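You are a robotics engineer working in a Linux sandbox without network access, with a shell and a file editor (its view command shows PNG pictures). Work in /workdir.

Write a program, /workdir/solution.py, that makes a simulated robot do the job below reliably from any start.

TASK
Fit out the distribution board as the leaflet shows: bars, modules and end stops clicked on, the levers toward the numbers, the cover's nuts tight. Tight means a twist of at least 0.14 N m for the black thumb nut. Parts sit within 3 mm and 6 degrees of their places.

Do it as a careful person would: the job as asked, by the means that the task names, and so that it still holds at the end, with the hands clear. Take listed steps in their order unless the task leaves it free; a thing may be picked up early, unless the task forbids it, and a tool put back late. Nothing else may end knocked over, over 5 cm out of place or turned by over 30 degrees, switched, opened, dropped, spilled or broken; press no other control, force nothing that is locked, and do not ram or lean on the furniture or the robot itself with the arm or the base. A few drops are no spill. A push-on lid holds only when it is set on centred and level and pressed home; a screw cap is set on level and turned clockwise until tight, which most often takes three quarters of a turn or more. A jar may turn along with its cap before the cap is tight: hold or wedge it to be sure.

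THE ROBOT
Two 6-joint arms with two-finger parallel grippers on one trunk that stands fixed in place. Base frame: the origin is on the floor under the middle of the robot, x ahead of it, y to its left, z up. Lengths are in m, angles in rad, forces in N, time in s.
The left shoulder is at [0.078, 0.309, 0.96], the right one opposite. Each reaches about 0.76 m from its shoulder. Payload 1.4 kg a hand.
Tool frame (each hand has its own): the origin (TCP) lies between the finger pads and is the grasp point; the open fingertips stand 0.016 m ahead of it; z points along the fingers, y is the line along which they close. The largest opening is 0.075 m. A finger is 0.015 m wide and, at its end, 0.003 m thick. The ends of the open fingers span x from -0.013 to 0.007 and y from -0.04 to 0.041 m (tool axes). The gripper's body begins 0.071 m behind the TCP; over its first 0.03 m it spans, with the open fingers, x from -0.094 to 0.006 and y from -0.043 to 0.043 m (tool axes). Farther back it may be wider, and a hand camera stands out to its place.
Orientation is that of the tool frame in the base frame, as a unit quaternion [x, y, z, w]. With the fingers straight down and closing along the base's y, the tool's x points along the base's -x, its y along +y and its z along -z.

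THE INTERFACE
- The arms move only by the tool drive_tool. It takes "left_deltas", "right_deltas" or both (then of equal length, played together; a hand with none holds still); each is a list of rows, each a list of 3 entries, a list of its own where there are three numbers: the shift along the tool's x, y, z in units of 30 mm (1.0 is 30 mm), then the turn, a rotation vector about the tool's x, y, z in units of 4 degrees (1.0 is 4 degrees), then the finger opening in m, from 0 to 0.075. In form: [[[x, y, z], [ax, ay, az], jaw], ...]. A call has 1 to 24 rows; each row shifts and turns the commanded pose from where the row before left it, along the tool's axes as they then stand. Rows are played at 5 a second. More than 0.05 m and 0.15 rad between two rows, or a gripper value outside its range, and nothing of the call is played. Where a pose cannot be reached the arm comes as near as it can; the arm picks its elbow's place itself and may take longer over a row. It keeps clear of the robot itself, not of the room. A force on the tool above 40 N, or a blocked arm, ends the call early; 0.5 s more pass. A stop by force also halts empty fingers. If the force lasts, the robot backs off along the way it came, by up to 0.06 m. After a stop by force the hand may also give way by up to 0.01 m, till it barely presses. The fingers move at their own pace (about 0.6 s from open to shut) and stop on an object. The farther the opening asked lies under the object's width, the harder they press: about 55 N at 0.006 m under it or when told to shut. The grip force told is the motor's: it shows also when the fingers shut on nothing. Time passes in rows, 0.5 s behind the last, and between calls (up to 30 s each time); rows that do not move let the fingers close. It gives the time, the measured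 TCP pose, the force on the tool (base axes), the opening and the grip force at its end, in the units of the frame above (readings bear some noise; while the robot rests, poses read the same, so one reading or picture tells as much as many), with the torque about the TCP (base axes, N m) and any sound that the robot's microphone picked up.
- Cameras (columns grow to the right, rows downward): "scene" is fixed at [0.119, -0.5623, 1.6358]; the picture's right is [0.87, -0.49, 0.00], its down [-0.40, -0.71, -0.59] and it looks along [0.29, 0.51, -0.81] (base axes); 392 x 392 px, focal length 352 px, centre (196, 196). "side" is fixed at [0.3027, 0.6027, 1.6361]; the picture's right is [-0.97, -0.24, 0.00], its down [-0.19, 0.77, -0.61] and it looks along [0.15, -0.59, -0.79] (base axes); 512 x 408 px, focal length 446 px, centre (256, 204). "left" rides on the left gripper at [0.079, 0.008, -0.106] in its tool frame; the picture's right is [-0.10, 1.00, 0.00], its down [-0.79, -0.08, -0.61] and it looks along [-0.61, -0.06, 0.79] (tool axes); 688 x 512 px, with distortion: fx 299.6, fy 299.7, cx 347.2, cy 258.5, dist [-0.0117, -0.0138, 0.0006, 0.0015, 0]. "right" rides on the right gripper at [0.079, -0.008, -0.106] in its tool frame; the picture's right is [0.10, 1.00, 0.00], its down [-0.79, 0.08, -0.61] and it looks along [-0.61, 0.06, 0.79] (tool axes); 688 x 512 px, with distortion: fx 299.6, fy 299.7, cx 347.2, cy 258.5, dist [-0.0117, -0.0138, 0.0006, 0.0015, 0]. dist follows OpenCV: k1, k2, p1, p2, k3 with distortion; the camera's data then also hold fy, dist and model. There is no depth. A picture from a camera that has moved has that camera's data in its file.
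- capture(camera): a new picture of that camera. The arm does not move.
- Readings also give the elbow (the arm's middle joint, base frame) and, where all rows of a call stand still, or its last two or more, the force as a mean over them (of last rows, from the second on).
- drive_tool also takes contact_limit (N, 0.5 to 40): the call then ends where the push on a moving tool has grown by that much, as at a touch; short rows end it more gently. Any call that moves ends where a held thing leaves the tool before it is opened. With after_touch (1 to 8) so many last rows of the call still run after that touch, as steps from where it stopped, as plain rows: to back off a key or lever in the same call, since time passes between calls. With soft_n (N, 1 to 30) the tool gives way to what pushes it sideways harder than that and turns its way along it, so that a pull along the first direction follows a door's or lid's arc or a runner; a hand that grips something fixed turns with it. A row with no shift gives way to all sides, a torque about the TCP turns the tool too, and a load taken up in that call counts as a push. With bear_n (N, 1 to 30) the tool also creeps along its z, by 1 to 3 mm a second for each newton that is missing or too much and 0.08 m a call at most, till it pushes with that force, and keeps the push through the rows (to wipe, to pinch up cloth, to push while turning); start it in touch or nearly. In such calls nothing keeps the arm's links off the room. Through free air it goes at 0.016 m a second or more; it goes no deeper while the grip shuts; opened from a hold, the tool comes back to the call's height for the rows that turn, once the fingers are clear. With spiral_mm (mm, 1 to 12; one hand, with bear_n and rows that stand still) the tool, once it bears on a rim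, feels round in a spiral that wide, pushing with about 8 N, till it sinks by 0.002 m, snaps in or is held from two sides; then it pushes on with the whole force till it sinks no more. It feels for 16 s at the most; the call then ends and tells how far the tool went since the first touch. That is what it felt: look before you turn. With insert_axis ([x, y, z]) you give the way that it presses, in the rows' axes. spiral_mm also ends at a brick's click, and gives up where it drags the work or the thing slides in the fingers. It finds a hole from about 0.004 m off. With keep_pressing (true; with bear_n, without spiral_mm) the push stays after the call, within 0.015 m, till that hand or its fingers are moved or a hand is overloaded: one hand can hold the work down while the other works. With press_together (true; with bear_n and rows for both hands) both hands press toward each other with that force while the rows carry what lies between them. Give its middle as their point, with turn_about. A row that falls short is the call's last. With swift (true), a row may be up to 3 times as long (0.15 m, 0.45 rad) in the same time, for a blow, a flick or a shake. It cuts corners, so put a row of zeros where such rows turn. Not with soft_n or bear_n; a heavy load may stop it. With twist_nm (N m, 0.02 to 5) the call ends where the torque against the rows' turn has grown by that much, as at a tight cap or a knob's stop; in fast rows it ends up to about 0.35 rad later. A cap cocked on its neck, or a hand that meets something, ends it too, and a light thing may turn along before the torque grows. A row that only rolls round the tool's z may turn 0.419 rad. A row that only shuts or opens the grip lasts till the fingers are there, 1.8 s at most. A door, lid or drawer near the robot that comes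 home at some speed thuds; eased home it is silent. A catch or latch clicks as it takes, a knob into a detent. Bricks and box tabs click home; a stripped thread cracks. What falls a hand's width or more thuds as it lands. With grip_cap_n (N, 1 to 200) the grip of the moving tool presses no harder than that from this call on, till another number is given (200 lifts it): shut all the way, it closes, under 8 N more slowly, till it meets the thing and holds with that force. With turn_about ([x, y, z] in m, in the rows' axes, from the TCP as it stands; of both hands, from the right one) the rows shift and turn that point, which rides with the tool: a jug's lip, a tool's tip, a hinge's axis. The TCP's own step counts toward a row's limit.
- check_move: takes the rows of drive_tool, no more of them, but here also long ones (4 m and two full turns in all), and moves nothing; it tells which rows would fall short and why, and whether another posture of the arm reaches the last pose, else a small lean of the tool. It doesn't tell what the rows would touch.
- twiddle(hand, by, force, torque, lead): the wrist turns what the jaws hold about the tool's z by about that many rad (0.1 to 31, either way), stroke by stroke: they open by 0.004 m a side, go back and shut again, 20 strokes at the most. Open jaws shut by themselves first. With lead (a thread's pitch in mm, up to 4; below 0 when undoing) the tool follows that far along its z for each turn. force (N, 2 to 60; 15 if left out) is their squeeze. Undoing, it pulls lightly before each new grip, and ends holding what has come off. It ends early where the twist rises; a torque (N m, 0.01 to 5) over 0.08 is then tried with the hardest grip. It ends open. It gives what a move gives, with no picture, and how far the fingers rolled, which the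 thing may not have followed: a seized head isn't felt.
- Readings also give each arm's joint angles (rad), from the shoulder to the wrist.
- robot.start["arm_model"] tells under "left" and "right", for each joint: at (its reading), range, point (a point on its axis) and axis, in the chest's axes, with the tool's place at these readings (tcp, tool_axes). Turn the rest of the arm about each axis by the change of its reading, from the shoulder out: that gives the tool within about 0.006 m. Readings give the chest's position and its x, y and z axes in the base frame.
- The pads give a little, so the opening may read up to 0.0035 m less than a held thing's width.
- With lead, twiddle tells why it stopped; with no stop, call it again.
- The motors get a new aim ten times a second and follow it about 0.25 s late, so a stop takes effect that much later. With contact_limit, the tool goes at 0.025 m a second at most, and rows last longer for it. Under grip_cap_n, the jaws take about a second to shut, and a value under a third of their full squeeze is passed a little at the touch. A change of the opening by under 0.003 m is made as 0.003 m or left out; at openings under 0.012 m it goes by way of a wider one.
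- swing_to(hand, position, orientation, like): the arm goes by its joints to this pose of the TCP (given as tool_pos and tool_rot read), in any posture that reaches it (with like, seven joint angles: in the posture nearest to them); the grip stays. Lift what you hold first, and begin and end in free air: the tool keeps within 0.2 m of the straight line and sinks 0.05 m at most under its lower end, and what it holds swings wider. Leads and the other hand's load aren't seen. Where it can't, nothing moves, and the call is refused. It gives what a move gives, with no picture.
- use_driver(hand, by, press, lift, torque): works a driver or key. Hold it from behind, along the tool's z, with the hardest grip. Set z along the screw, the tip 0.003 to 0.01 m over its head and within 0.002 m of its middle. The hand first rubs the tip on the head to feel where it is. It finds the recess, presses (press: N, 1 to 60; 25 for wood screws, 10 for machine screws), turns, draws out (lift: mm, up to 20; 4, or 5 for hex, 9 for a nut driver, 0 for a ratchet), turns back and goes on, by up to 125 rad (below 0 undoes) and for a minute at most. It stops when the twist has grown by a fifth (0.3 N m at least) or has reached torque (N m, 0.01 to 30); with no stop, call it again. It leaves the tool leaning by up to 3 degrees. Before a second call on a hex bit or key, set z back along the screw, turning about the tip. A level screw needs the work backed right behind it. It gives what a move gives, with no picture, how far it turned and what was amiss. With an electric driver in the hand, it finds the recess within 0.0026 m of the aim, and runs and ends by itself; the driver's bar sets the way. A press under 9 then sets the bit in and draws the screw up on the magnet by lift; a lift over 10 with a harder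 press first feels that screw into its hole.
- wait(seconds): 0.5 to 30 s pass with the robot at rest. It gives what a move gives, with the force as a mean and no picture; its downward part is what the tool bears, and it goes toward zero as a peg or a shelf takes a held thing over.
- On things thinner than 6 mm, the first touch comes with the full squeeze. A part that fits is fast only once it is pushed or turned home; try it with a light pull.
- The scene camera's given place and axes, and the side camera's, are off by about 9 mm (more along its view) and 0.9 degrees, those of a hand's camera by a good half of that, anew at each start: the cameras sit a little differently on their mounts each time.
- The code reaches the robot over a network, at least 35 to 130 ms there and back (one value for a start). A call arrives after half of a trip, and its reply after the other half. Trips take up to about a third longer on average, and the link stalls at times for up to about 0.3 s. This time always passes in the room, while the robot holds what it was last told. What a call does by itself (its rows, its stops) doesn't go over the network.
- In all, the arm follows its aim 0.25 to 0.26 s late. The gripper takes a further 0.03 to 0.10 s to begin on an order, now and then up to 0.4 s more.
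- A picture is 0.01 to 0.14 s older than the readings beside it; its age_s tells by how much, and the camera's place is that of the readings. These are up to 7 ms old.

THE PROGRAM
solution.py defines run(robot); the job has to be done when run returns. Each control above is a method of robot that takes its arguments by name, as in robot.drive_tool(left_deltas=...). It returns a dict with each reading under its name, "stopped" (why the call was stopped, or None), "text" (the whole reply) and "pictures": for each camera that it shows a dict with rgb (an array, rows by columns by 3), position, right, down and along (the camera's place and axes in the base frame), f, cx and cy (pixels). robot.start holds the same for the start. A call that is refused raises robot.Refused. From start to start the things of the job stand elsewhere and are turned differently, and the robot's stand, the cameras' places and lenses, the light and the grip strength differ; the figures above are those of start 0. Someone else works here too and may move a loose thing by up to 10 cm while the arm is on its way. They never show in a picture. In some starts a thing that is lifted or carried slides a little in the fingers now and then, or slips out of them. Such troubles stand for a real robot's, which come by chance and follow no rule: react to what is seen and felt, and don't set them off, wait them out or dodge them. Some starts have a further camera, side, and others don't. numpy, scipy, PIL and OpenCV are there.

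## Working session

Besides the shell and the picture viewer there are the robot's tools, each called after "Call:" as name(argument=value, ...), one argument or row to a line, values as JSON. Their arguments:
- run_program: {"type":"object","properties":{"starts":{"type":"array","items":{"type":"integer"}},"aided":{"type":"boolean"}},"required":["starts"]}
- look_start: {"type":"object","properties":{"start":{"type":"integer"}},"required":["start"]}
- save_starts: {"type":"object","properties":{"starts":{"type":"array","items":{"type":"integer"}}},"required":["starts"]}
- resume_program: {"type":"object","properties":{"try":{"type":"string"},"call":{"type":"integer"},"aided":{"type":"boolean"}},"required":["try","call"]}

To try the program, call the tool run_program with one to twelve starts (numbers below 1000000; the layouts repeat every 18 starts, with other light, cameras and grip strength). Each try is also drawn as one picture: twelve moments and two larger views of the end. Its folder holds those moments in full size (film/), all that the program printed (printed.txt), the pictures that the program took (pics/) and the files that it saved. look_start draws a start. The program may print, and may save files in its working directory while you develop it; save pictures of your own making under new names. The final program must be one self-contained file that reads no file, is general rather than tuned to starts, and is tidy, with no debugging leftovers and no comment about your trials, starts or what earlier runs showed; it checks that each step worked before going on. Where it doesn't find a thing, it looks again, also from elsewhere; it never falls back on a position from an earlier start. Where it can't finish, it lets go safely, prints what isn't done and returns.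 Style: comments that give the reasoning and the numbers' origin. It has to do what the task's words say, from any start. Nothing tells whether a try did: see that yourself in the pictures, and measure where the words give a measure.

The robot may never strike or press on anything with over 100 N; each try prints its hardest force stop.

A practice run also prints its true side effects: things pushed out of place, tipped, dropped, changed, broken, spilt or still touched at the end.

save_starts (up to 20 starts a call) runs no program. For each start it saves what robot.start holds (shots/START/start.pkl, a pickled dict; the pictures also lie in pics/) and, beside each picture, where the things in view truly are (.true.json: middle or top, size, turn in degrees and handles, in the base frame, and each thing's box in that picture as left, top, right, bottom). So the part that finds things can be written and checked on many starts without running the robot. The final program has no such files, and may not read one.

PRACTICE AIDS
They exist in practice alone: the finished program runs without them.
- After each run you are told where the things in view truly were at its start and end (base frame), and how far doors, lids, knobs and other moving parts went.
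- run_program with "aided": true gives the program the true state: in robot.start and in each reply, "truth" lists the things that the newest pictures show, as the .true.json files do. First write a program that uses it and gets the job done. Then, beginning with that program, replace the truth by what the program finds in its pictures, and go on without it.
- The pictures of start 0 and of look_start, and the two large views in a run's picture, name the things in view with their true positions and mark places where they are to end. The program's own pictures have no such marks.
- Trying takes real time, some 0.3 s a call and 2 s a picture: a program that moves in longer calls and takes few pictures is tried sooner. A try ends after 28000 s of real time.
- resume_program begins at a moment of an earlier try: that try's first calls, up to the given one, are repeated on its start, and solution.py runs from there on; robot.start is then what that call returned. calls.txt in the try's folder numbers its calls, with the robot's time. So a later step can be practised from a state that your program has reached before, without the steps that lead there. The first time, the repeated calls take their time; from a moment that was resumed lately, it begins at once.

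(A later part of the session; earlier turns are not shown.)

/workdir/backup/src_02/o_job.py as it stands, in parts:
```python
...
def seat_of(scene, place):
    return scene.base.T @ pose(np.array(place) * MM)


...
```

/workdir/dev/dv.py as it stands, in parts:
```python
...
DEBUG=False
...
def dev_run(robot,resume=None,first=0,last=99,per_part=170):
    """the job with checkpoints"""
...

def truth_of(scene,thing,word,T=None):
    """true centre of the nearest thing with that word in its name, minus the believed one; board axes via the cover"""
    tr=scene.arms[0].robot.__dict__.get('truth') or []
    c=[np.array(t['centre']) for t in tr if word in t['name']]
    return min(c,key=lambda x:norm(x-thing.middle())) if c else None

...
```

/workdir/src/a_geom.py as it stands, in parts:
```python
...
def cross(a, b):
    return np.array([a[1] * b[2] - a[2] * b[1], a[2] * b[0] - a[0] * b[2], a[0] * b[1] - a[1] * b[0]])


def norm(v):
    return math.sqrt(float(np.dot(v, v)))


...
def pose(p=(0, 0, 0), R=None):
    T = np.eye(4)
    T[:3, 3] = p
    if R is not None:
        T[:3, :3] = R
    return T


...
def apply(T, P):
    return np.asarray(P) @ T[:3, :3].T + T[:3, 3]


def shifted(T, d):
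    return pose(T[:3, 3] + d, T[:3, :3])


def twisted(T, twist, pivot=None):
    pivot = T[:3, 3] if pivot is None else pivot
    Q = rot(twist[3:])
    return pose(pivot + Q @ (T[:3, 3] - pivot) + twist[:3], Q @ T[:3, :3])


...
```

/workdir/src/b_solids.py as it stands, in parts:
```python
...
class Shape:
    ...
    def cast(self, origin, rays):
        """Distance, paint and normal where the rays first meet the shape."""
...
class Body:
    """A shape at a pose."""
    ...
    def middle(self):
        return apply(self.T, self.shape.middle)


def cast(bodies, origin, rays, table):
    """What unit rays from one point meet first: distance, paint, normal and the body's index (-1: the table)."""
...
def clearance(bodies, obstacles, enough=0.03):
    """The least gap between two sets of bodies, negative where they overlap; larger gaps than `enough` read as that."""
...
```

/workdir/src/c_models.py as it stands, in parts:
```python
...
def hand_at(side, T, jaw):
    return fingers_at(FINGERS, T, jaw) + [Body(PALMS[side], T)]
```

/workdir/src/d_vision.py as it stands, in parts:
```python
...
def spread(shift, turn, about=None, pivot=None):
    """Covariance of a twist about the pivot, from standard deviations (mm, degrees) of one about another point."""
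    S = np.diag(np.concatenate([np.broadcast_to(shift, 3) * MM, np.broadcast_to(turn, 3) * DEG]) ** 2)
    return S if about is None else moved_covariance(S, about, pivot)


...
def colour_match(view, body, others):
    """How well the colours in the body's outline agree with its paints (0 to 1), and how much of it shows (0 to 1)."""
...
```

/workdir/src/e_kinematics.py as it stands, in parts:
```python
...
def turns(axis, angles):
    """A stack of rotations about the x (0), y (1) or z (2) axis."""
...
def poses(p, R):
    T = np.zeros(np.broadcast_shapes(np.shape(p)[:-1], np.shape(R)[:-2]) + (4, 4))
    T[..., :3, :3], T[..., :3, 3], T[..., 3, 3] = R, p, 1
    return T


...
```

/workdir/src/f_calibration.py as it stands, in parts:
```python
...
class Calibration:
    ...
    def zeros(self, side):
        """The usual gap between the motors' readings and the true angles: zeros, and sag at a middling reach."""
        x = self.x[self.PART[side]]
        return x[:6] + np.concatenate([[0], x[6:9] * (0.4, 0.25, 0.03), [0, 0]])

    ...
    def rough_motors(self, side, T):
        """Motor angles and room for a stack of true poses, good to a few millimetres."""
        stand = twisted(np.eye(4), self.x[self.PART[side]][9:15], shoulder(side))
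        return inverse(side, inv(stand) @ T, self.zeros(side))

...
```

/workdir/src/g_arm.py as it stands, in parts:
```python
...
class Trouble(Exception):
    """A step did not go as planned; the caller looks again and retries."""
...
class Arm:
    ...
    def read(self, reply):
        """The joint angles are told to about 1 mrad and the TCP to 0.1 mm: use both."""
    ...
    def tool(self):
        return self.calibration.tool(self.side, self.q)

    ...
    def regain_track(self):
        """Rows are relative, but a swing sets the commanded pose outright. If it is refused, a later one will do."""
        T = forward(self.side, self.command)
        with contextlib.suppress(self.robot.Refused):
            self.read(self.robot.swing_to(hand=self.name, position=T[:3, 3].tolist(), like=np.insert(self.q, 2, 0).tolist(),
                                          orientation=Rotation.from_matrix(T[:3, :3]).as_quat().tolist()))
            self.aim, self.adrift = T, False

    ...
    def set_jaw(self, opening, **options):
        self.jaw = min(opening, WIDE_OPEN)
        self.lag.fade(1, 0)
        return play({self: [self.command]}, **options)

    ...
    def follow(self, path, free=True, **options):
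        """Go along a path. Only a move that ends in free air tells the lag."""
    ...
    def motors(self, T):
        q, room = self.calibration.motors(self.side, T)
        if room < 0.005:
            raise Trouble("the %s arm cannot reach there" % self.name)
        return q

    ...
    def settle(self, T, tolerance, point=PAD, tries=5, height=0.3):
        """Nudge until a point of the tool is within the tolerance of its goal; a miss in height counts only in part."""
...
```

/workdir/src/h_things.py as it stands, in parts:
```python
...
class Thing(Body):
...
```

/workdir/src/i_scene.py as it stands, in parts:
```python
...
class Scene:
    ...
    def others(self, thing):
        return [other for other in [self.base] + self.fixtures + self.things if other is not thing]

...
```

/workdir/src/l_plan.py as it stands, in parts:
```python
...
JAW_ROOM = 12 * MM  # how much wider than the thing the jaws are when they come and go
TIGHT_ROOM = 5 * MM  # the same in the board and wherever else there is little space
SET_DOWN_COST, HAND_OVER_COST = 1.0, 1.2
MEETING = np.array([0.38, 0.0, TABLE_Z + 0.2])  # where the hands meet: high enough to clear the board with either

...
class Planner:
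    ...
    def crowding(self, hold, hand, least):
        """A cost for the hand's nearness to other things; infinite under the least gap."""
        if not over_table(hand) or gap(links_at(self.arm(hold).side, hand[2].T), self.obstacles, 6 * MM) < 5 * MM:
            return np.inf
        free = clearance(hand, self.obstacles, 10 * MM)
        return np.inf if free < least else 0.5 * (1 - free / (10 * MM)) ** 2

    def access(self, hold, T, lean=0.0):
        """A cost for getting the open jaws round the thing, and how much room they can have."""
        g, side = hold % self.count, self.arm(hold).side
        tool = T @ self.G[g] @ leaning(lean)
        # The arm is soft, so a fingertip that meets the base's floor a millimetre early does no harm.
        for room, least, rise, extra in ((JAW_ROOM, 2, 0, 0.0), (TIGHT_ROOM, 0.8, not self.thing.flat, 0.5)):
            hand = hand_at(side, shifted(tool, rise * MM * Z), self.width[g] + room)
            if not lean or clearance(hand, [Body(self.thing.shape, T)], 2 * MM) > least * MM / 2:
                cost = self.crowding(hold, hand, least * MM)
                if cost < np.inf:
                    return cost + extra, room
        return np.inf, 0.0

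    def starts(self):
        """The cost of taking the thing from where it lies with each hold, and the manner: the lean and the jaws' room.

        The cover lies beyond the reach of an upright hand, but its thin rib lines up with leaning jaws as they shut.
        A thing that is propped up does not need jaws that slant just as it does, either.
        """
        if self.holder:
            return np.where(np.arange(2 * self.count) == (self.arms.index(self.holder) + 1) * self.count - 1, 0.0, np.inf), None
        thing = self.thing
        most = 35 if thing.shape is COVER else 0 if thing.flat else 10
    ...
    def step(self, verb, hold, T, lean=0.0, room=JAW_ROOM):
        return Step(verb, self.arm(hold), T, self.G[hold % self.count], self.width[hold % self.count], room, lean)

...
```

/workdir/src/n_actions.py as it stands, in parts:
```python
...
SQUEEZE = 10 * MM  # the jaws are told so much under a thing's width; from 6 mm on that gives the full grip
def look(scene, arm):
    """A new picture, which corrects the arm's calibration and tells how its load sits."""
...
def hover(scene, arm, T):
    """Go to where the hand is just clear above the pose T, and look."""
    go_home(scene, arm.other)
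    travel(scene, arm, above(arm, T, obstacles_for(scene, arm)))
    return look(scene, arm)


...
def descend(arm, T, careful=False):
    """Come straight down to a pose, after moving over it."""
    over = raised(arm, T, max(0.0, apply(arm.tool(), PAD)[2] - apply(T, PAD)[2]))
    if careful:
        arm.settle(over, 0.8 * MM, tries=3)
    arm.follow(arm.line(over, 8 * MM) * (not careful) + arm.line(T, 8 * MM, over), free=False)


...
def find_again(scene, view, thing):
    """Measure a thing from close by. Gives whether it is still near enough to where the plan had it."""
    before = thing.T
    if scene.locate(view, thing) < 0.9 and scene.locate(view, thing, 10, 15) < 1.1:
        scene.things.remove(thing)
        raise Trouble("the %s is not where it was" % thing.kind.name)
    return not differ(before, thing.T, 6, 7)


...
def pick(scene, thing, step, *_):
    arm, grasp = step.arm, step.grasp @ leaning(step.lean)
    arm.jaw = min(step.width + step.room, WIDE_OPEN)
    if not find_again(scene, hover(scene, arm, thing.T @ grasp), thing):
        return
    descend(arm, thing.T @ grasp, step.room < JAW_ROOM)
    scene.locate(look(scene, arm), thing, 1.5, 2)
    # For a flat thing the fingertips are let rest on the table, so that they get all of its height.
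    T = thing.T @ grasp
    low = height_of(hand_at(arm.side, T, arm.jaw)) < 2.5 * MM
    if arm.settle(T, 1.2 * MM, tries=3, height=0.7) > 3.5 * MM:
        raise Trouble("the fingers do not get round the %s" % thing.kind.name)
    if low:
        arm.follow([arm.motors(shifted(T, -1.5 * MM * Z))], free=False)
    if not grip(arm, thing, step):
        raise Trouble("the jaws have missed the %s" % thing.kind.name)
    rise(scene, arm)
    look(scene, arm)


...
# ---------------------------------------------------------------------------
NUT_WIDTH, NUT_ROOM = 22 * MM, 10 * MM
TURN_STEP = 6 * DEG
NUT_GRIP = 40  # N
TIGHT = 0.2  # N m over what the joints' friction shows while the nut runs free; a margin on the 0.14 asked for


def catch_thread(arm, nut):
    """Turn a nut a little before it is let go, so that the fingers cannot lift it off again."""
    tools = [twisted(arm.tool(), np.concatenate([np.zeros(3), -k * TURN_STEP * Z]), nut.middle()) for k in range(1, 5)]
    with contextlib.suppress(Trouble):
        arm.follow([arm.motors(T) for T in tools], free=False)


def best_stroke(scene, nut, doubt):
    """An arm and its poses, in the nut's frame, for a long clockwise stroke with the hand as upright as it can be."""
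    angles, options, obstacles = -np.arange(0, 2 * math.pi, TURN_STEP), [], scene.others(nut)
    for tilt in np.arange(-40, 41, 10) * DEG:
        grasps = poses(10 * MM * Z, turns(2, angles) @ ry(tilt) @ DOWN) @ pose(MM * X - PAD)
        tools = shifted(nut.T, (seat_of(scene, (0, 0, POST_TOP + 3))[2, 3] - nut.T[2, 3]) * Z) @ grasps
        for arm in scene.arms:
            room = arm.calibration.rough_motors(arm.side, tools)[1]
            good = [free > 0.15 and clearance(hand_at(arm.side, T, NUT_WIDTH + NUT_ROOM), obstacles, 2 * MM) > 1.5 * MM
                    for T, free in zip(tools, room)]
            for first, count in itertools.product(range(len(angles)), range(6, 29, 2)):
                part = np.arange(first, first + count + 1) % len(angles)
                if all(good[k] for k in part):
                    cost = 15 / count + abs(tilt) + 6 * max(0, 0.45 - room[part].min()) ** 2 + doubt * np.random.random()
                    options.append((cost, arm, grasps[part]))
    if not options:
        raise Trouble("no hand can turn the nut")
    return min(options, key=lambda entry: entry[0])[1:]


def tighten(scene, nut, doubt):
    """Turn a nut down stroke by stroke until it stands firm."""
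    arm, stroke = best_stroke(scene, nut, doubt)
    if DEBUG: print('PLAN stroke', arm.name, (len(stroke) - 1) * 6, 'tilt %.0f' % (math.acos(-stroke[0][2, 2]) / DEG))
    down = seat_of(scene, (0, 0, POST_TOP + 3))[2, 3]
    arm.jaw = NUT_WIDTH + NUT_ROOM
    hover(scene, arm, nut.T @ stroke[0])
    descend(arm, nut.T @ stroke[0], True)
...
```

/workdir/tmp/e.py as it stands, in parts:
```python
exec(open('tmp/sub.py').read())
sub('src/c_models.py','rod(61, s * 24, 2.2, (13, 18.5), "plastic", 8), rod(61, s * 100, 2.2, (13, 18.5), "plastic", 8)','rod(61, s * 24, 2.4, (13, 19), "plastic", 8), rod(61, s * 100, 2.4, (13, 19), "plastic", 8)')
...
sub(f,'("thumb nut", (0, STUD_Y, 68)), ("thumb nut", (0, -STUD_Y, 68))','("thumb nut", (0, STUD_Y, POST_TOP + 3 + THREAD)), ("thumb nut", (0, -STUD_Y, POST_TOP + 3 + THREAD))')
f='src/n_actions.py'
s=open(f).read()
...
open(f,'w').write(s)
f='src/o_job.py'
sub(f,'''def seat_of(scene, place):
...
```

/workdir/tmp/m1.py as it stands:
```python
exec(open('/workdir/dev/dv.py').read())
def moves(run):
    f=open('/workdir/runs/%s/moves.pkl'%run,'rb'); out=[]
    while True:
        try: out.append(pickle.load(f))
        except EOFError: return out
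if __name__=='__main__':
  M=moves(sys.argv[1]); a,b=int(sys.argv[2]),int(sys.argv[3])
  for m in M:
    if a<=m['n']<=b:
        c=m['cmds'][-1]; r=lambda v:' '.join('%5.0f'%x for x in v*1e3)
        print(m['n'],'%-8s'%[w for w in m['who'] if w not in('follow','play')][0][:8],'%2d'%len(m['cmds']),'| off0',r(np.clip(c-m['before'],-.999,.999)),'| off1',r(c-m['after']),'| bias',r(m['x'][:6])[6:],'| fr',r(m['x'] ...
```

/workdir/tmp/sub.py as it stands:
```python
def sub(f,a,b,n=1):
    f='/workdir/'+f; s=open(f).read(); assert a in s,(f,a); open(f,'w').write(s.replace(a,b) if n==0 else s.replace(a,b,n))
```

```bash
cd /workdir; sed -n 24,72p runs/035_start12/log.txt | cut -c1-190; python tmp/m1.py 035_start12 30 38 | cut -c1-200 | head -30; sed -n 278,298p runs/035_start12/log.txt | cut -c1-170
```

```text
STATE p17 at call 29 t 27.9
PLAN cover piR32/6~25 fiR20/6 0.8 t=28 call 29 cpu 44
   anchor 0.86/450 [-2.163  1.483  1.226] [0.029 0.286 0.297]
   [look 31 right]
   locate cover edges 0.79/306 colours 0.92 shown 0.42 [-0.174  1.031 -1.096] [ 0.053  0.225 -0.051]
   anchor 0.81/450 [-0.747 -0.312 -0.441] [-0.042 -0.075  0.084]
   [look 33 right]
   locate cover edges 0.33/264 colours 0.83 shown 0.39 [ 2.901  1.419 -0.181] [-0.063  0.022 -1.207]
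cover: the fingers do not get round the cover
PLAN cover piR32/6~25 fiR20/6 0.9 t=68 call 35 cpu 46
   anchor 0.86/450 [0.003 0.708 0.654] [0.131 0.053 0.012]
   [look 37 right]
   locate cover edges 0.80/308 colours 0.91 shown 0.41 [ 7.458  3.541 -0.207] [ 0.034  0.072 -0.029]
PLAN cover piR32/6~25 fiR20/6 1.2 t=70 call 37 cpu 47
   anchor 0.86/450 [ 0.036 -0.122 -0.21 ] [-0.037 -0.026  0.028]
   [look 39 right]
   locate cover edges 0.79/285 colours 0.91 shown 0.40 [-0.132 -0.137 -0.521] [ 0.004  0.122 -0.024]
   anchor 0.82/450 [ 0.089 -0.101 -0.263] [-0.055 -0.055  0.03 ]
   [look 41 right]
   locate cover edges 0.79/272 colours 0.88 shown 0.40 [-0.149 -0.162 -0.513] [-0.028  0.115 -0.035]
   closed 7.6 on 6.2 miss [-3.747 -5.491 -4.313]
   anchor 0.69/450 [0.441 0.525 0.521] [ 0.074  0.042 -0.01 ]
   held cover edges 0.76/0 colours 0.92 shown 0.37 [-4.6  0.3 -1.5][-0.1  1.9  0. ] wide 0.76 [-5.7  0.2 -1. ][-0.1  2.   0.1]
   [look 47 right]
PLAN cover fiR23/6 0.2 t=79 call 47 cpu 48
   anchor 0.79/450 [-0.126  3.098  1.147] [ 0.429 -0.072  0.159]
   held cover edges 0.81/0 colours 0.90 shown 0.36 [-4.7  0.2 -1.3][0.1 2.  0.1] wide 0.81 [-5.1  0.2 -1.1][0.1 2.1 0.2]
   [look 49 right]
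   anchor 0.84/397 [ 0.81  -1.455 -0.833] [-0.035  0.041 -0.115]
   held cover edges 0.71/0 colours 0.89 shown 0.36 [-4.6  0.3 -1.3][ 0.2  1.4 -0.1] wide 0.71 [-4.7  0.3 -1.3][ 0.2  1.4 -0.1]
   [look 52 right]
cover: something is in the way of the cover
PLAN cover fiR22/6 0.2 t=90 call 54 cpu 50
   anchor 0.72/403 [ 0.171  1.026 -0.045] [ 0.11  -0.05   0.115]
   held cover edges 0.79/0 colours 0.89 shown 0.36 [-4.8  0.2 -1.2][-0.1  1.1 -0.2] wide 0.80 [-5.2  0.2 -1.1][-0.   1.2 -0.1]
   [look 56 right]
   settle 3 [-5.144 -3.403 -3.572] miss 6.3 room 0.53 [ 2.3  1.6 -4.7]
   anchor 0.73/450 [-0.304  0.598  0.126] [-0.053  0.03   0.051]
   held cover edges 0.73/0 colours 0.89 shown 0.36 [-4.6  0.3 -1.2][-0.1  1.1 -0.2] wide 0.74 [-4.7  0.3 -1.2][-0.   1.1 -0.2]
   [look 61 right]
   hover off [ 0.2  0.3 18.3] turn [ 0.1  0.  -0.1] F [ 6.6  2.  -3.9] w 7.6 [ 0.485 -0.041  0.815]
   lowered off [ 0.1  0.  -0.8] turn [ 0.  -0.1 -0.1] F [2.7 0.2 2.3] w 7.6 [ 0.485 -0.04   0.797]
   pressed off [ 0.8 -2.2 -0.7] turn [ 0.  -0.  -0.3] F [5.  1.8 1.1] w 7.6 [ 0.485 -0.04   0.797] False
   anchor 0.84/290 [-0.037 -0.111  0.124] [ 0.016  0.012 -0.03 ]
   [look 67 right]
   locate cover edges 0.70/354 colours 0.90 shown 0.39 [-0.15   0.183 -0.245] [-0.048  0.194 -0.224]
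   rests [-0.252  0.155 -0.237] [-0.048  0.195 -0.224] 1.60
===== 18 thumb nut
STATE p18 at call 67 t 104.4
30 travel   17 | off0   946   972  -844  -629  -178  -773 | off1     5    18     1    -7    -3    -4 | bias    -5     0     0     0     0 | fr    16     9     9     7     5
32 descend   7 | off0    10    71    64  -113    -5    -0 | off1     5    38     4    18    -3    -1 | bias    -2     0    -0     2     0 | fr    17     9     9     6     5
34 settle    4 | off0     7    32    17    29    -6    -4 | off1     6    36     9    36    -7    -2 | bias    -2     0    -0     2     0 | fr    17     9     9     6     5
35 rise      4 | off0     1   -33   -81   127     1     0 | off1     3   -28     7    -5     1     0 | bias     7    14    12     1     0 | fr    20    11    12     7     5
36 travel    2 | off0     9   -37    14    44   -11    -3 | off1     7   -24     2     4    -6    -1 | bias     1    13    12     1     0 | fr    25    11    13     7     5
38 travel    2 | off0     6    98  -147    73    -8     6 | off1     5    14    -4     7    -5     4 | bias     2    13    12     0     0 | fr    25    11    13     7     5
   * twist 0.27 z 0.00 hand [ 0.672 -1.13   9.61 ] [ 1.8  0.3 -0.3] w 20.7 [0.485 0.093 0.817]
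   * twist 0.34 z 0.00 hand [0.583 0.588 9.561] [7.2 0.8 1.2] w 20.9 [0.485 0.093 0.817]
   * twist 0.29 z 0.00 hand [ 2.103  0.23  10.057] [4.3 1.4 0.6] w 20.6 [0.485 0.093 0.817]
   * twist 0.22 z 0.00 hand [ 1.545 -0.897 10.17 ] [-2.4 -0.7  0.7] w 20.7 [0.485 0.093 0.817]
   * twist 0.26 z 0.00 hand [ 0.86  -1.113 10.011] [ 0.1 -1.   0.1] w 20.7 [0.485 0.093 0.817]
   * twist 0.31 z 0.00 hand [ 0.039 -0.438  9.446] [-4.3 -0.5  0.6] w 20.9 [0.485 0.093 0.817]
   * twist 0.18 z 0.00 hand [ 2.329  0.815 10.407] [10.9  4.6  0.7] w 20.6 [0.485 0.093 0.817]
   * twist 0.35 z 0.00 hand [ 1.66  -0.988 10.38 ] [ 5.4  1.4 -0.3] w 20.7 [0.485 0.093 0.817]
   * twist 0.30 z 0.00 hand [ 0.53  -0.957  9.593] [-0.5 -0.9 -1. ] w 20.7 [0.485 0.093 0.817]
   * twist 0.36 z 0.00 hand [ 0.382 -0.622  9.669] [-1.3  0.7 -1.7] w 20.9 [0.485 0.093 0.817]
   * twist 0.34 z 0.00 hand [ 2.415  0.533 10.698] [10.6  2.7 -0.3] w 20.6 [0.485 0.093 0.817]
   * twist 0.29 z 0.00 hand [ 1.868 -0.891 10.595] [-0.1 -1.3  0.4] w 20.7 [0.485 0.093 0.817]
   * twist 0.40 z 0.00 hand [ 1.112 -1.525 10.259] [-5.3 -1.6 -1.9] w 20.7 [0.485 0.093 0.817]
   * twist 0.41 z 0.00 hand [ 1.058 -0.519 10.579] [ 1.3  0.7 -0.8] w 20.9 [0.485 0.093 0.817]
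   * full grip twist 0.26 [-33.0]
   * full grip twist 0.38 [-33.0]
   * the right arm cannot reach there
   anchor 0.70/357 [-1.106  0.539 -0.403] [0.021 0.055 0.157]
   [look 489 right]
   * nut ends [0.51  1.341 1.858] 0.87
STATE p20 at call 489 t 832.7
```

```bash
cd /workdir; python dev/looks.py 035_start12 31 33 37 52; cat tmp/m1.py; sed -n 1,75p src/f_calibration.py
```

```text
exec(open('/workdir/dev/dv.py').read())
def moves(run):
    f=open('/workdir/runs/%s/moves.pkl'%run,'rb'); out=[]
    while True:
        try: out.append(pickle.load(f))
        except EOFError: return out
if __name__=='__main__':
  M=moves(sys.argv[1]); a,b=int(sys.argv[2]),int(sys.argv[3])
  for m in M:
    if a<=m['n']<=b:
        c=m['cmds'][-1]; r=lambda v:' '.join('%5.0f'%x for x in v*1e3)
        print(m['n'],'%-8s'%[w for w in m['who'] if w not in('follow','play')][0][:8],'%2d'%len(m['cmds']),'| off0',r(np.clip(c-m['before'],-.999,.999)),'| off1',r(c-m['after']),'| bias',r(m['x'][:6])[6:],'| fr',r(m['x'][6:12])[6:])


# ---------------------------------------------------------------------------
# Where the hands truly are. The motors' readings are off by degrees, so a
# Kalman filter learns each arm's errors, and the board's place, from pictures.
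# ---------------------------------------------------------------------------
class Calibration:
    # For each arm: joint zeros (6), sag of three joints under the hand's weight (3), the twist of the shoulder (6)
    # and of the tool (6), and a remainder (6) that holds only near the posture in which it was seen.
    ARM_SPREAD = np.concatenate([[0.035] * 6, [0.04, 0.06, 0.08], [4 * MM] * 3, [0.012] * 3, [1.5 * MM] * 3, [0.01] * 3,
                                 [0.7 * MM] * 3, [0.003] * 3])
    PART = {1: slice(3, 30), -1: slice(30, 57)}
    REMAINDER_REACH = 0.5  # rad of joint travel over which the remainder fades

    def __init__(self):
        # The state begins with the board's x, y and heading: somewhere in front of the robot, facing it.
        self.x = np.concatenate([[0.5], np.zeros(56)])
        self.P = np.diag(np.concatenate([[0.08, 0.15, 0.2], self.ARM_SPREAD, self.ARM_SPREAD]) ** 2)
        self.first_x, self.first_P = self.x.copy(), self.P.copy()
        self.seen_at = {1: np.zeros(6), -1: np.zeros(6)}

    def board(self):
        return pose((self.x[0], self.x[1], TABLE_Z), rz(self.x[2]))

    def zeros(self, side):
        """The usual gap between the motors' readings and the true angles: zeros, and sag at a middling reach."""
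        x = self.x[self.PART[side]]
        return x[:6] + np.concatenate([[0], x[6:9] * (0.4, 0.25, 0.03), [0, 0]])

    def fading(self, side, q):
        return math.exp(-0.5 * (norm(q - self.seen_at[side]) / self.REMAINDER_REACH) ** 2)

    def tool(self, side, q, x=None):
        """The true pose of the tool at these motor angles."""
        x = self.x[self.PART[side]] if x is None else x
        T, points, axes = chain(side, q)
        levers = np.cross(axes[1:4], apply(T, (-0.04, 0, -0.11)) - points[1:4]) @ -Z
        T = forward(side, q + x[:6] + np.concatenate([[0], x[6:9] * levers, [0, 0]]))
        T = twisted(T, x[9:15], shoulder(side)) @ pose(x[15:18], rot(x[18:21]))
        return twisted(T, x[21:] * self.fading(side, q))

    def rough_motors(self, side, T):
        """Motor angles and room for a stack of true poses, good to a few millimetres."""
        stand = twisted(np.eye(4), self.x[self.PART[side]][9:15], shoulder(side))
        return inverse(side, inv(stand) @ T, self.zeros(side))

    def motors(self, side, T):
        """The motor angles that put the tool truly there, and the room left to the limits."""
        aim = T
        for _ in range(4):
            q, room = self.rough_motors(side, aim)
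            miss = T @ inv(self.tool(side, q))
            if room < -0.1 or norm(apply(miss, T[:3, 3]) - T[:3, 3]) < 0.02 * MM:
                break
            aim = miss @ aim
        return q, room

    def move_to(self, side, q):
        """Let the remainder fade before a picture from a new posture is used."""
        keep, last = self.fading(side, q), np.arange(57)[self.PART[side]][21:]
        self.x[last] *= keep
        self.P[last] *= keep
        self.P[:, last] *= keep
        self.P[last, last] += (1 - keep ** 2) * self.ARM_SPREAD[21:] ** 2 + (0.1 * self.ARM_SPREAD[21:]) ** 2
        self.seen_at[side] = q

    def sensitivity(self, side, q, pivot):
        """How the hand twists about the pivot with each unknown."""
        x = self.x[self.PART[side]]
        T = self.tool(side, q)
        H = np.zeros((6, 57))
        H[:, self.PART[side]] = np.array([twist_between(T, self.tool(side, q, x + 1e-6 * e)) for e in np.eye(27)]).T / 1e-6
        H[:3] -= skew(pivot - T[:3, 3]) @ H[3:]
        return H
```

View /workdir/tmp/a.png

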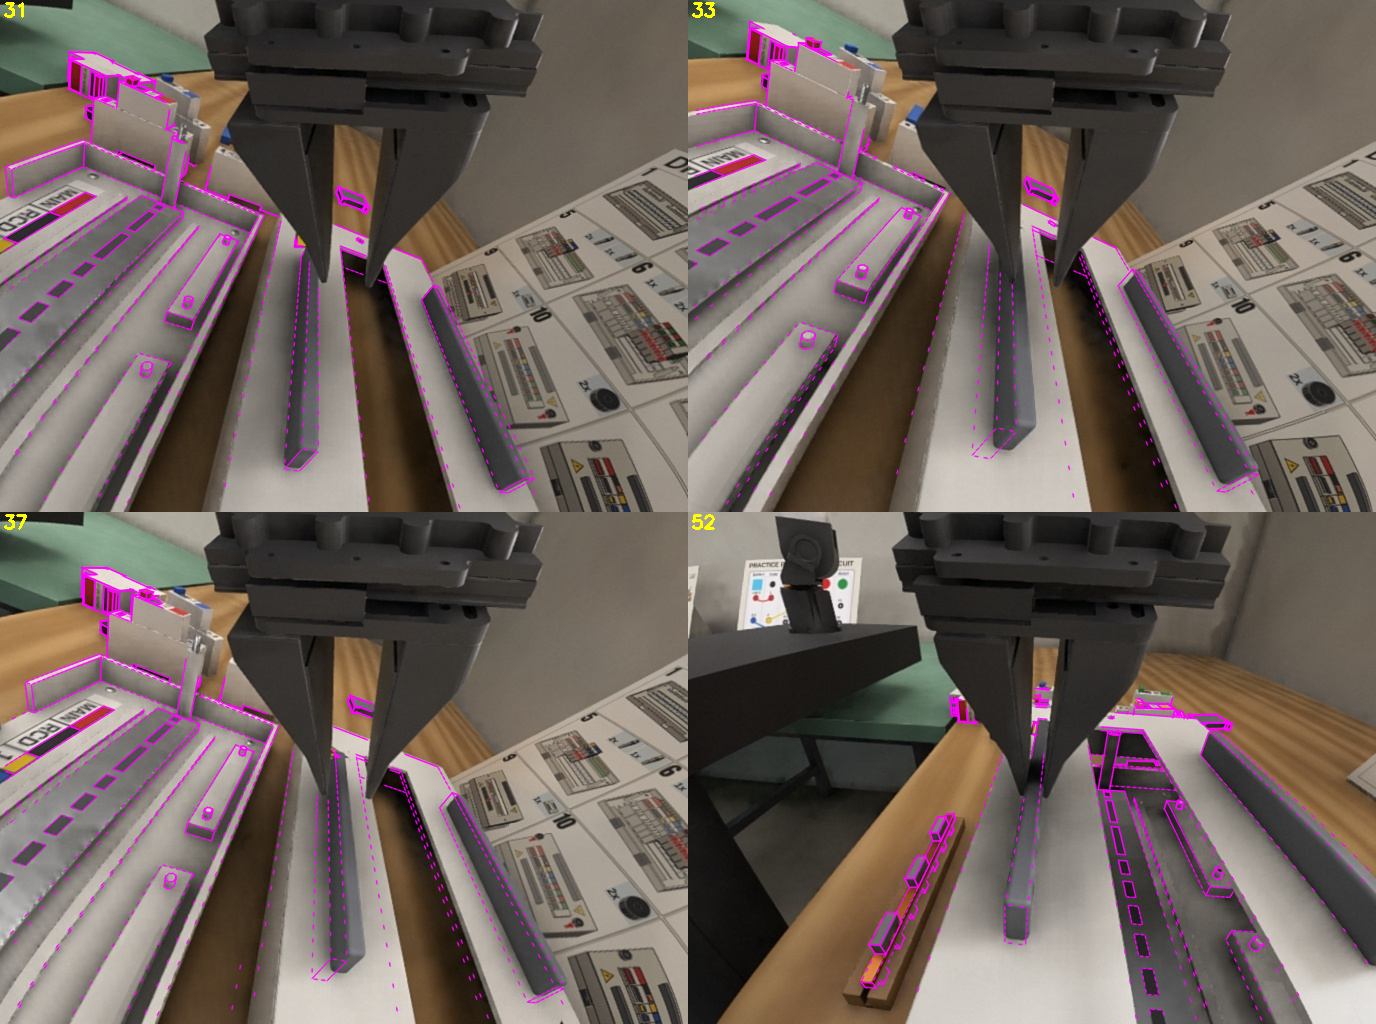

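```bash
cd /workdir; cp -r src backup/src_03; cat tmp/sub.py; cat > tmp/e1.py <<'EOF'
exec(open('tmp/sub.py').read())
L='src/l_plan.py'; N='src/n_actions.py'; O='src/o_job.py'
sub(L,'''        # The arm is soft, so a fingertip that meets the base's floor a millimetre early does no harm.
        for room, least, rise, extra in ((JAW_ROOM, 2, 0, 0.0), (TIGHT_ROOM, 0.8, not self.thing.flat, 0.5)):
            hand = hand_at(side, shifted(tool, rise * MM * Z), self.width[g] + room)
            if not lean or clearance(hand, [Body(self.thing.shape, T)], 2 * MM) > least * MM / 2:
                cost = self.crowding(hold, hand, least * MM)
                if cost < np.inf:
                    return cost + extra, room
        return np.inf, 0.0
''','''        # The arm is soft, so a fingertip that meets the base's floor a millimetre early does no harm.
        ways = [(JAW_ROOM, 2, 0, abs(lean)), (TIGHT_ROOM, 0.8, not self.thing.flat, 0.5 + abs(lean))]
        for room, least, rise, extra in [(LEANING_ROOM, 2, 0, 0.0)] * bool(lean) + ways:
            hand = hand_at(side, shifted(tool, rise * MM * Z), self.width[g] + room)
            if not lean or clearance(hand, [Body(self.thing.shape, T)], 2 * MM) > least * MM / 2:
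                cost = self.crowding(hold, hand, least * MM)
                if cost < np.inf:
                    return cost + extra + 3 * self.hidden(hold, shifted(tool, 0.025 * Z), T) ** 2, room
        return np.inf, 0.0

    def hidden(self, hold, tool, T):
        """The share of the thing that others hide from the hand's camera."""
        camera, points = (tool @ self.arm(hold).mount)[:3, 3], self.thing.shape.points
        rays = apply(T, points[::max(1, len(points) // 20)]) - camera
        reach = np.linalg.norm(rays, axis=1)
        near = [other for other in self.obstacles if norm(other.middle() - camera) < other.shape.radius + reach.max()]
        return np.mean(cast(near, camera, rays / reach[:, None], TABLE)[0] < reach - 5 * MM)
''')
sub(L,'''TIGHT_ROOM = 5 * MM  # the same in the board and wherever else there is little space
''','''TIGHT_ROOM = 5 * MM  # the same in the board and wherever else there is little space
LEANING_ROOM = 20 * MM  # and for jaws that lean, which leave less of a gap as seen from above
''')
sub(N,'''    before = thing.T
    if scene.locate''','''    before = thing.T
    if colour_match(view, thing, scene.others(thing))[1] < 0.2:  # it is hidden from here
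        return True
    if scene.locate''')
sub(N,"descend(arm, thing.T @ grasp, step.room < JAW_ROOM)","descend(arm, thing.T @ grasp, step.room != JAW_ROOM)")
s=open(N).read()
s=s[:s.index("NUT_WIDTH, NUT_ROOM =")]+'''NUT_WIDTH, NUT_ROOM = 22 * MM, 10 * MM
TURN_STEP = 7.2 * DEG
NUT_GRIP = 55  # N; the pads then slip round the nut at about 0.5 N m, which spares the thread
TIGHT = 0.22  # N m; a margin on the 0.14 asked for


def catch_thread(arm, nut):
    """Turn a nut a little before it is let go, so that the fingers cannot lift it off again."""
    tools = [twisted(arm.tool(), np.concatenate([np.zeros(3), -k * TURN_STEP * Z]), nut.middle()) for k in range(1, 4)]
    with contextlib.suppress(Trouble):
        arm.follow([arm.motors(T) for T in tools], free=False)


def best_stroke(scene, nut, doubt):
    """An arm and its poses, in the nut's frame, for a long clockwise stroke with the hand as upright as it can be."""
    angles, options, obstacles = -np.arange(round(2 * math.pi / TURN_STEP)) * TURN_STEP, [], scene.others(nut)
    for tilt in np.arange(-50, 51, 10) * DEG:
        # A corner of a tilted fingertip comes lower, so such a hand grips higher.
        grasps = poses((10 + 2 * abs(tilt)) * MM * Z, turns(2, angles) @ ry(tilt) @ DOWN) @ pose(MM * X - PAD)
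        tools = shifted(nut.T, (seat_of(scene, (0, 0, POST_TOP + 3))[2, 3] - nut.T[2, 3]) * Z) @ grasps
        for arm in scene.arms:
            room = arm.calibration.rough_motors(arm.side, tools)[1]
            good = [free > 0.15 and clearance(hand_at(arm.side, T, NUT_WIDTH + NUT_ROOM), obstacles, 2 * MM) > 1.5 * MM
                    for T, free in zip(tools, room)]
            for first, count in itertools.product(range(len(angles)), range(5, 24, 2)):
                part = np.arange(first, first + count + 1) % len(angles)
                if all(good[k] for k in part):
                    cost = 13 / count + abs(tilt) + 6 * max(0, 0.45 - room[part].min()) ** 2 + doubt * np.random.random()
                    options.append((cost, arm, grasps[part]))
    if not options:
        raise Trouble("no hand can turn the nut")
    return min(options, key=lambda entry: entry[0])[1:]


def turn_once(arm, nut, stroke):
    """Grip the nut, turn it and let go. Gives whether it resisted, and the share of the stroke that was made."""
    path = [arm.motors(nut.T @ grasp) for grasp in stroke]
    if arm.settle(nut.T @ stroke[0], 1.5 * MM, tries=4, height=0.7) > 4 * MM:
        raise Trouble("the fingers do not get round the nut")
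    try:
        arm.set_jaw(NUT_WIDTH - SQUEEZE, grip_cap_n=NUT_GRIP)
        if abs(arm.width - NUT_WIDTH) > 4 * MM:
            raise Trouble("the jaws have missed the nut")
        stopped = arm.follow(path[1:], free=False, twist_nm=TIGHT)["stopped"]
        reached = np.linalg.norm(path - arm.q, axis=1).argmin()
        if DEBUG: print('   * twist %.2f' % (arm.torque + cross(arm.tool()[:3, 3] - nut.middle(), arm.force))[2], reached, 'z %.2f' % ((nut.T[2, 3] - TABLE_Z) / MM - 70), 'hand', apply(inv(nut.T) @ arm.tool(), PAD) / MM, arm.force, 'w %.1f' % (arm.width / MM), truth_of(arm, nut, 'nut'))
    finally:
        arm.set_jaw(NUT_WIDTH + NUT_ROOM, grip_cap_n=200)
    if arm.adrift:
        arm.regain_track()
    arm.follow(path[:max(reached, 1)][::-1])
    return bool(stopped), reached * TURN_STEP


def tighten(scene, nut, doubt):
    """Turn a nut down stroke by stroke until it stands firm."""
    arm, stroke = best_stroke(scene, nut, doubt)
    if DEBUG: print('PLAN stroke', arm.name, (len(stroke) - 1) * 7.2, 'tilt %.0f' % (math.acos(-stroke[0][2, 2]) / DEG))
    down = seat_of(scene, (0, 0, POST_TOP + 3))[2, 3]
    arm.jaw = NUT_WIDTH + NUT_ROOM
    hover(scene, arm, nut.T @ stroke[0])
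    descend(arm, nut.T @ stroke[0], True)
    firm, turned = 0, 0.0
    # Friction in the joints can pass for resistance once, so it has to be felt again, and more often while the count
    # of turns says that the nut is not yet down.
    while firm < (2 if nut.T[2, 3] < down + 0.3 * MM else 4):
        if turned > 2 * math.pi * (THREAD / PITCH + 3):
            raise Trouble("the nut does not get tight")
        resisted, angle = turn_once(arm, nut, stroke)
        firm, turned = (firm + 1) * resisted, turned + max(angle, TURN_STEP)
        nut.T = shifted(nut.T, -min(angle / (2 * math.pi) * PITCH * MM, nut.T[2, 3] - down) * Z)
    rise(scene, arm)
    seen = Thing(nut.kind, shifted(nut.T, (down - nut.T[2, 3]) * Z))
    found = fit(look(scene, arm), [seen], scene.others(nut), TABLE, seen.middle(), spread((0.7, 0.7, 3), 0.5))
    if DEBUG: print('   * nut ends', found.twist[:3] / MM, '%.2f' % found.score)
    if found.twist[2] > 3 * MM:  # one picture tells its height to about 1.5 mm
        nut.T = shifted(seen.T, found.twist[2] * Z)
        raise Trouble("the nut is not down on the cover")
    nut.T = seen.T
'''
s=s.replace("Gives whether it resisted, and the share of the stroke that was made.","Gives whether it resisted, and how far it was turned.")
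open(N,'w').write(s)
sub('dev/dv.py',"def truth_of(scene,thing,word,T=None):","def truth_of(arm,thing,word,T=None):")
sub('dev/dv.py',"tr=scene.arms[0].robot.__dict__","tr=arm.robot.__dict__")
EOF
python tmp/e1.py; cat > solution.py <<EOF
$(cat dev/head.txt)
lib.DEBUG=1
@logged
def run(robot): dev_run(robot,resume='/workdir/runs/035_start3/p18.state',first=18,last=19,per_part=260)
EOF
cat tmp/d4.py tmp/d5.py; cat tmp/p.py
```

```text
def sub(f,a,b,n=1):
    f='/workdir/'+f; s=open(f).read(); assert a in s,(f,a); open(f,'w').write(s.replace(a,b) if n==0 else s.replace(a,b,n))
__name__='x'; exec(open('tmp/p.py').read())
for s in (2,17):
    sc=layout(s); t=[t for t in sc.things if t.kind.name=='busbar'][0]; P=Planner(sc,t); res=[]
    print(s,'pen',clearance([t],P.obstacles)/MM,'slides',len(P.slides()))
    for lean in (-10,-5,0,5,10):
        c=P.reach(t.T[None],.3,.04,lean=lean*DEG)[:,0]
        for h in np.nonzero(np.isfinite(c))[0]:
            g=h%P.count; T=shifted(t.T@P.G[g]@leaning(lean*DEG),MM*Z); hand=hand_at(P.arm(h).side,T,P.width[g]+TIGHT_ROOM)
            res.append((round(clearance(hand,P.obstacles)/MM,1),lean,P.arm(h).name,round(P.width[g]/MM),apply(P.G[g],PAD)/MM,round(np.degrees(np.arccos(-T[2,2]))),apply(inv(sc.base.T)@T,(0,0,.0165))/MM))
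    for r in sorted(res,key=lambda r:-r[0])[:8]: print('  ',*r)
    arm=min(sc.arms,key=lambda arm: norm(t.middle()-shoulder(arm.side))); out=unit((t.middle()-shoulder(arm.side))*(1,1,0))
    pr=P.finger_presses(arm,out); print(len(pr),[(round(np.degrees(np.arccos(-T[2,2]))),round(clearance(hand_at(arm.side,T,0),P.obstacles)/MM,1)) for T in pr[:20]])
sc=layout(3); ts=[t for t in sc.things if t.kind.name=='thumb nut']; print([t.middle() for t in ts]); sc.things=ts
for t in ts:
  for y in (STUD_Y,-STUD_Y):
    P=Planner(sc,t); S=sc.base.T@pose(np.array((0,y,68))*MM); f=P.finishes(S)[0]; print(y,np.isfinite(f).sum(),show(P.plan(S)[0]))
sc=layout(3); ts=[t for t in sc.things if t.kind.name=='thumb nut']
for n,p in SEATS[:-2]:
    t=[t for t in sc.things if t.kind.name==n and not t.fitted][0]; t.T=sc.base.T@pose(np.array(p)*MM); t.fitted=True
P=Planner(sc,ts[1]); S=sc.base.T@pose(np.array((0,STUD_Y,68))*MM); f=P.finishes(S)[0]
for h in np.nonzero(np.isfinite(f))[0]: print(P.arm(h).name,f[h],P.G[h%P.count][:3,2],P.G[h%P.count][:3,0])
__name__='x'; exec(open('tmp/p.py').read())
sc=layout(3); ts=[t for t in sc.things if t.kind.name=='thumb nut']
for n,p in SEATS[:-2]:
    t=[t for t in sc.things if t.kind.name==n and not t.fitted][0]; t.T=sc.base.T@pose(np.array(p)*MM); t.fitted=True
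P=Planner(sc,ts[1]); S=sc.base.T@pose(np.array((0,STUD_Y,68))*MM); c=P.reach(S[None],1.2,.04)[:,0]
for h in np.argsort(c)[:6]:
    hand=P.hand(h,S,-2*MM); print(c[h],P.G[h%P.count][:3,2],[(getattr(getattr(o,'kind',0),'name',0),round(clearance(hand,[o])/MM,1)) for o in P.obstacles if clearance(hand,[o])<.005])
for s in (2,17):
    sc=layout(s); t=[t for t in sc.things if t.kind.name=='busbar'][0]; P=Planner(sc,t); c,m=P.starts()
    for h in np.argsort(c)[:5]: print(s,c[h],m[h],P.width[h%P.count],apply(P.G[h%P.count],PAD)/MM,P.G[h%P.count][:3,2])
    print(sorted(set(np.round(P.width/MM,1))),[ (P.width==w).sum() for w in sorted(set(P.width))])
exec(open('dev/replay.py').read())
def layout(s):
    sc,views=load(s); sc.calibration.x,sc.calibration.P,sc.calibration.seen_at,Ts=pickle.load(open(f'tmp/cal{s}.pkl','rb')); sc.base.T=sc.calibration.board()
    lay=pickle.load(open(f'tmp/layout{s}.pkl','rb'))
    for n,T,flat in lay[:-1]: sc.things.append(Thing(KINDS[n],sc.base.T@T)); sc.things[-1].flat=flat
    sc.table_low=np.array([-.205,-.38]); sc.table_high=np.array([.38,.6])
    sc.fixtures=[Body(REST,sc.base.T@pose((-.135,0,0))),Body(Shape([Solid([(x,dy,z) for x,z in((297,0),(405,310),(480,0)) for dy in(-240,240)],'unknown')],8),sc.base.T)]
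    return sc
def show(steps):
    return ' '.join('%s%s%d/%d'%(x.verb[:2],x.arm.name[0].upper(),round(np.degrees(np.arccos(np.clip(-(x.T@x.grasp)[2,2],-1,1)))),round(x.width/MM))+'!'*bool(x.room<.01) for x in steps)
if __name__=='__main__':
  DEBUG=len(sys.argv)==2
  for s in map(int,sys.argv[1:]):
    sc=layout(s); out=[]; t0=time.time()
    bb=[t for t in sc.things if t.kind.name=='busbar'][0]
    if overlap(bb,sc.base)>0.5:
        steps,c=Planner(sc,bb).plan(sc.base.T@pose((-.0365,-.027,.0446)),park=True)
        if not steps and (d:=Planner(sc,bb).drag()): out.append('drag %s'%((d.T-bb.T)[:2,3]/MM)); bb.T=d.T; steps,c=Planner(sc,bb).plan(sc.base.T@pose((-.0365,-.027,.0446)),park=True)
        out.append('park: %s %.1f'%(show(steps),c))
        if steps: bb.T=steps[1].T
        else: sc.things.remove(bb)
    for name,p in SEATS:
        S=sc.base.T@pose(np.array(p)*MM); t1=time.time()
        c=[t for t in sc.things if t.kind.name==name and not t.fitted]
        if not c: out.append(name+' absent'); continue
        t=min(c,key=lambda t:-np.sign(p[1])*t.middle()[1] if 'breaker' not in name else -t.middle()[1])
        pre=''
        for _ in range(6):
            P=Planner(sc,t); steps,c=P.plan(S)
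            if steps: break
            if np.isfinite(P.starts()[0]).any(): break
            d=P.drag()
            if d: pre+='drag%d/%d '%(norm(d.T[:3,3]-t.T[:3,3])/MM,np.degrees(np.arccos(-(t.T@d.grasp)[2,2]))); t.T=d.T; continue
            b=blocker_of(sc,t)
            if not b: break
            st,c2=Planner(sc,b,away_from=t).plan(sc.base.T@pose(np.array(dict(SEATS)[b.kind.name])*MM),park=True); pre+='[move %s %s] '%(b.kind.name,show(st[:2]))
            if not st: break
            b.T=st[1].T
        txt='%s: %s%s %.1f'%(name[:2]+name[-3:],pre,show(steps),c)
        if not steps: txt+=' FAIL start %d finish %d at %s'%(np.isfinite(P.starts()[0]).sum(),np.isfinite(P.finishes(S)[0]).sum(),t.middle()[:2])
        if not steps: txt+=' alone %d'%np.isfinite(Planner(sc,t,without=[x for x in sc.things if not x.fitted and x.kind.name!='cover']).starts()[0]).sum()
        if DEBUG: print(txt,'%.1fs'%(time.time()-t1))
        if not steps or pre or c>3.9 or name=='busbar': out.append(txt)
        t.T=S; t.fitted=True
    print(s,'%.0fs'%(time.time()-t0),' | '.join(out),flush=True)
```

Call:
resume_program(
  try="035_start3",
  call=51,
  aided=true,
)

```text
start 3: the program ran to its end; ended at 369 s after 121 calls; force stops 0; side effects: none; picture: runs/036_start3/film.png
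truly, at the start (base frame, m): black cable entry middle [0.421, 0.22, 0.751], turned 25.0 degrees; black cable entry middle [0.501, -0.472, 0.751], turned 170.0 degrees; copper busbar middle [0.439, -0.119, 0.743], turned -85.0 degrees; board cover middle [0.722, -0.133, 0.771], turned -86.0 degrees; wide red main switch middle [0.749, 0.105, 0.758], turned 38.0 degrees; wide black leakage breaker middle [0.644, -0.482, 0.758], turned -76.0 degrees; yellow band breaker middle [0.626, 0.073, 0.778], turned -90.0 degrees; blue band breaker middle [0.436, 0.1, 0.778], turned -92.0 degrees; blue band breaker middle [0.623, -0.368, 0.778], turned -81.0 degrees; red band breaker middle [0.488, -0.323, 0.778], turned -99.0 degrees; green band breaker middle [0.615, 0.154, 0.778], turned -66.0 degrees; red band breaker middle [0.496, 0.05, 0.778], turned -84.0 degrees; green band breaker middle [0.456, -0.384, 0.778], turned -83.0 degrees; plain blank module middle [0.78, -0.388, 0.749], turned -127.0 degrees; grey end stop middle [0.631, 0.25, 0.745], turned 103.0 degrees; black thumb nut middle [0.556, 0.226, 0.747], turned -139.0 degrees
truly, at the end (base frame, m): black cable entry middle [0.421, 0.22, 0.751], turned 25.0 degrees; black cable entry middle [0.501, -0.472, 0.751], turned 170.0 degrees; copper busbar middle [0.439, -0.119, 0.743], turned -85.0 degrees; board cover middle [0.536, -0.14, 0.797], turned -90.0 degrees; wide red main switch middle [0.749, 0.105, 0.758], turned 38.0 degrees; wide black leakage breaker middle [0.644, -0.482, 0.758], turned -76.0 degrees; yellow band breaker middle [0.626, 0.073, 0.778], turned -90.0 degrees; blue band breaker middle [0.436, 0.1, 0.778], turned -92.0 degrees; blue band breaker middle [0.623, -0.368, 0.778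], turned -81.0 degrees; red band breaker middle [0.488, -0.323, 0.778], turned -99.0 degrees; green band breaker middle [0.615, 0.154, 0.778], turned -66.0 degrees; red band breaker middle [0.496, 0.05, 0.778], turned -84.0 degrees; green band breaker middle [0.456, -0.384, 0.778], turned -83.0 degrees; plain blank module middle [0.78, -0.388, 0.749], turned -127.0 degrees; grey end stop middle [0.631, 0.25, 0.745], turned 103.0 degrees; black thumb nut middle [0.535, -0.007, 0.817], turned -157.0 degrees
```

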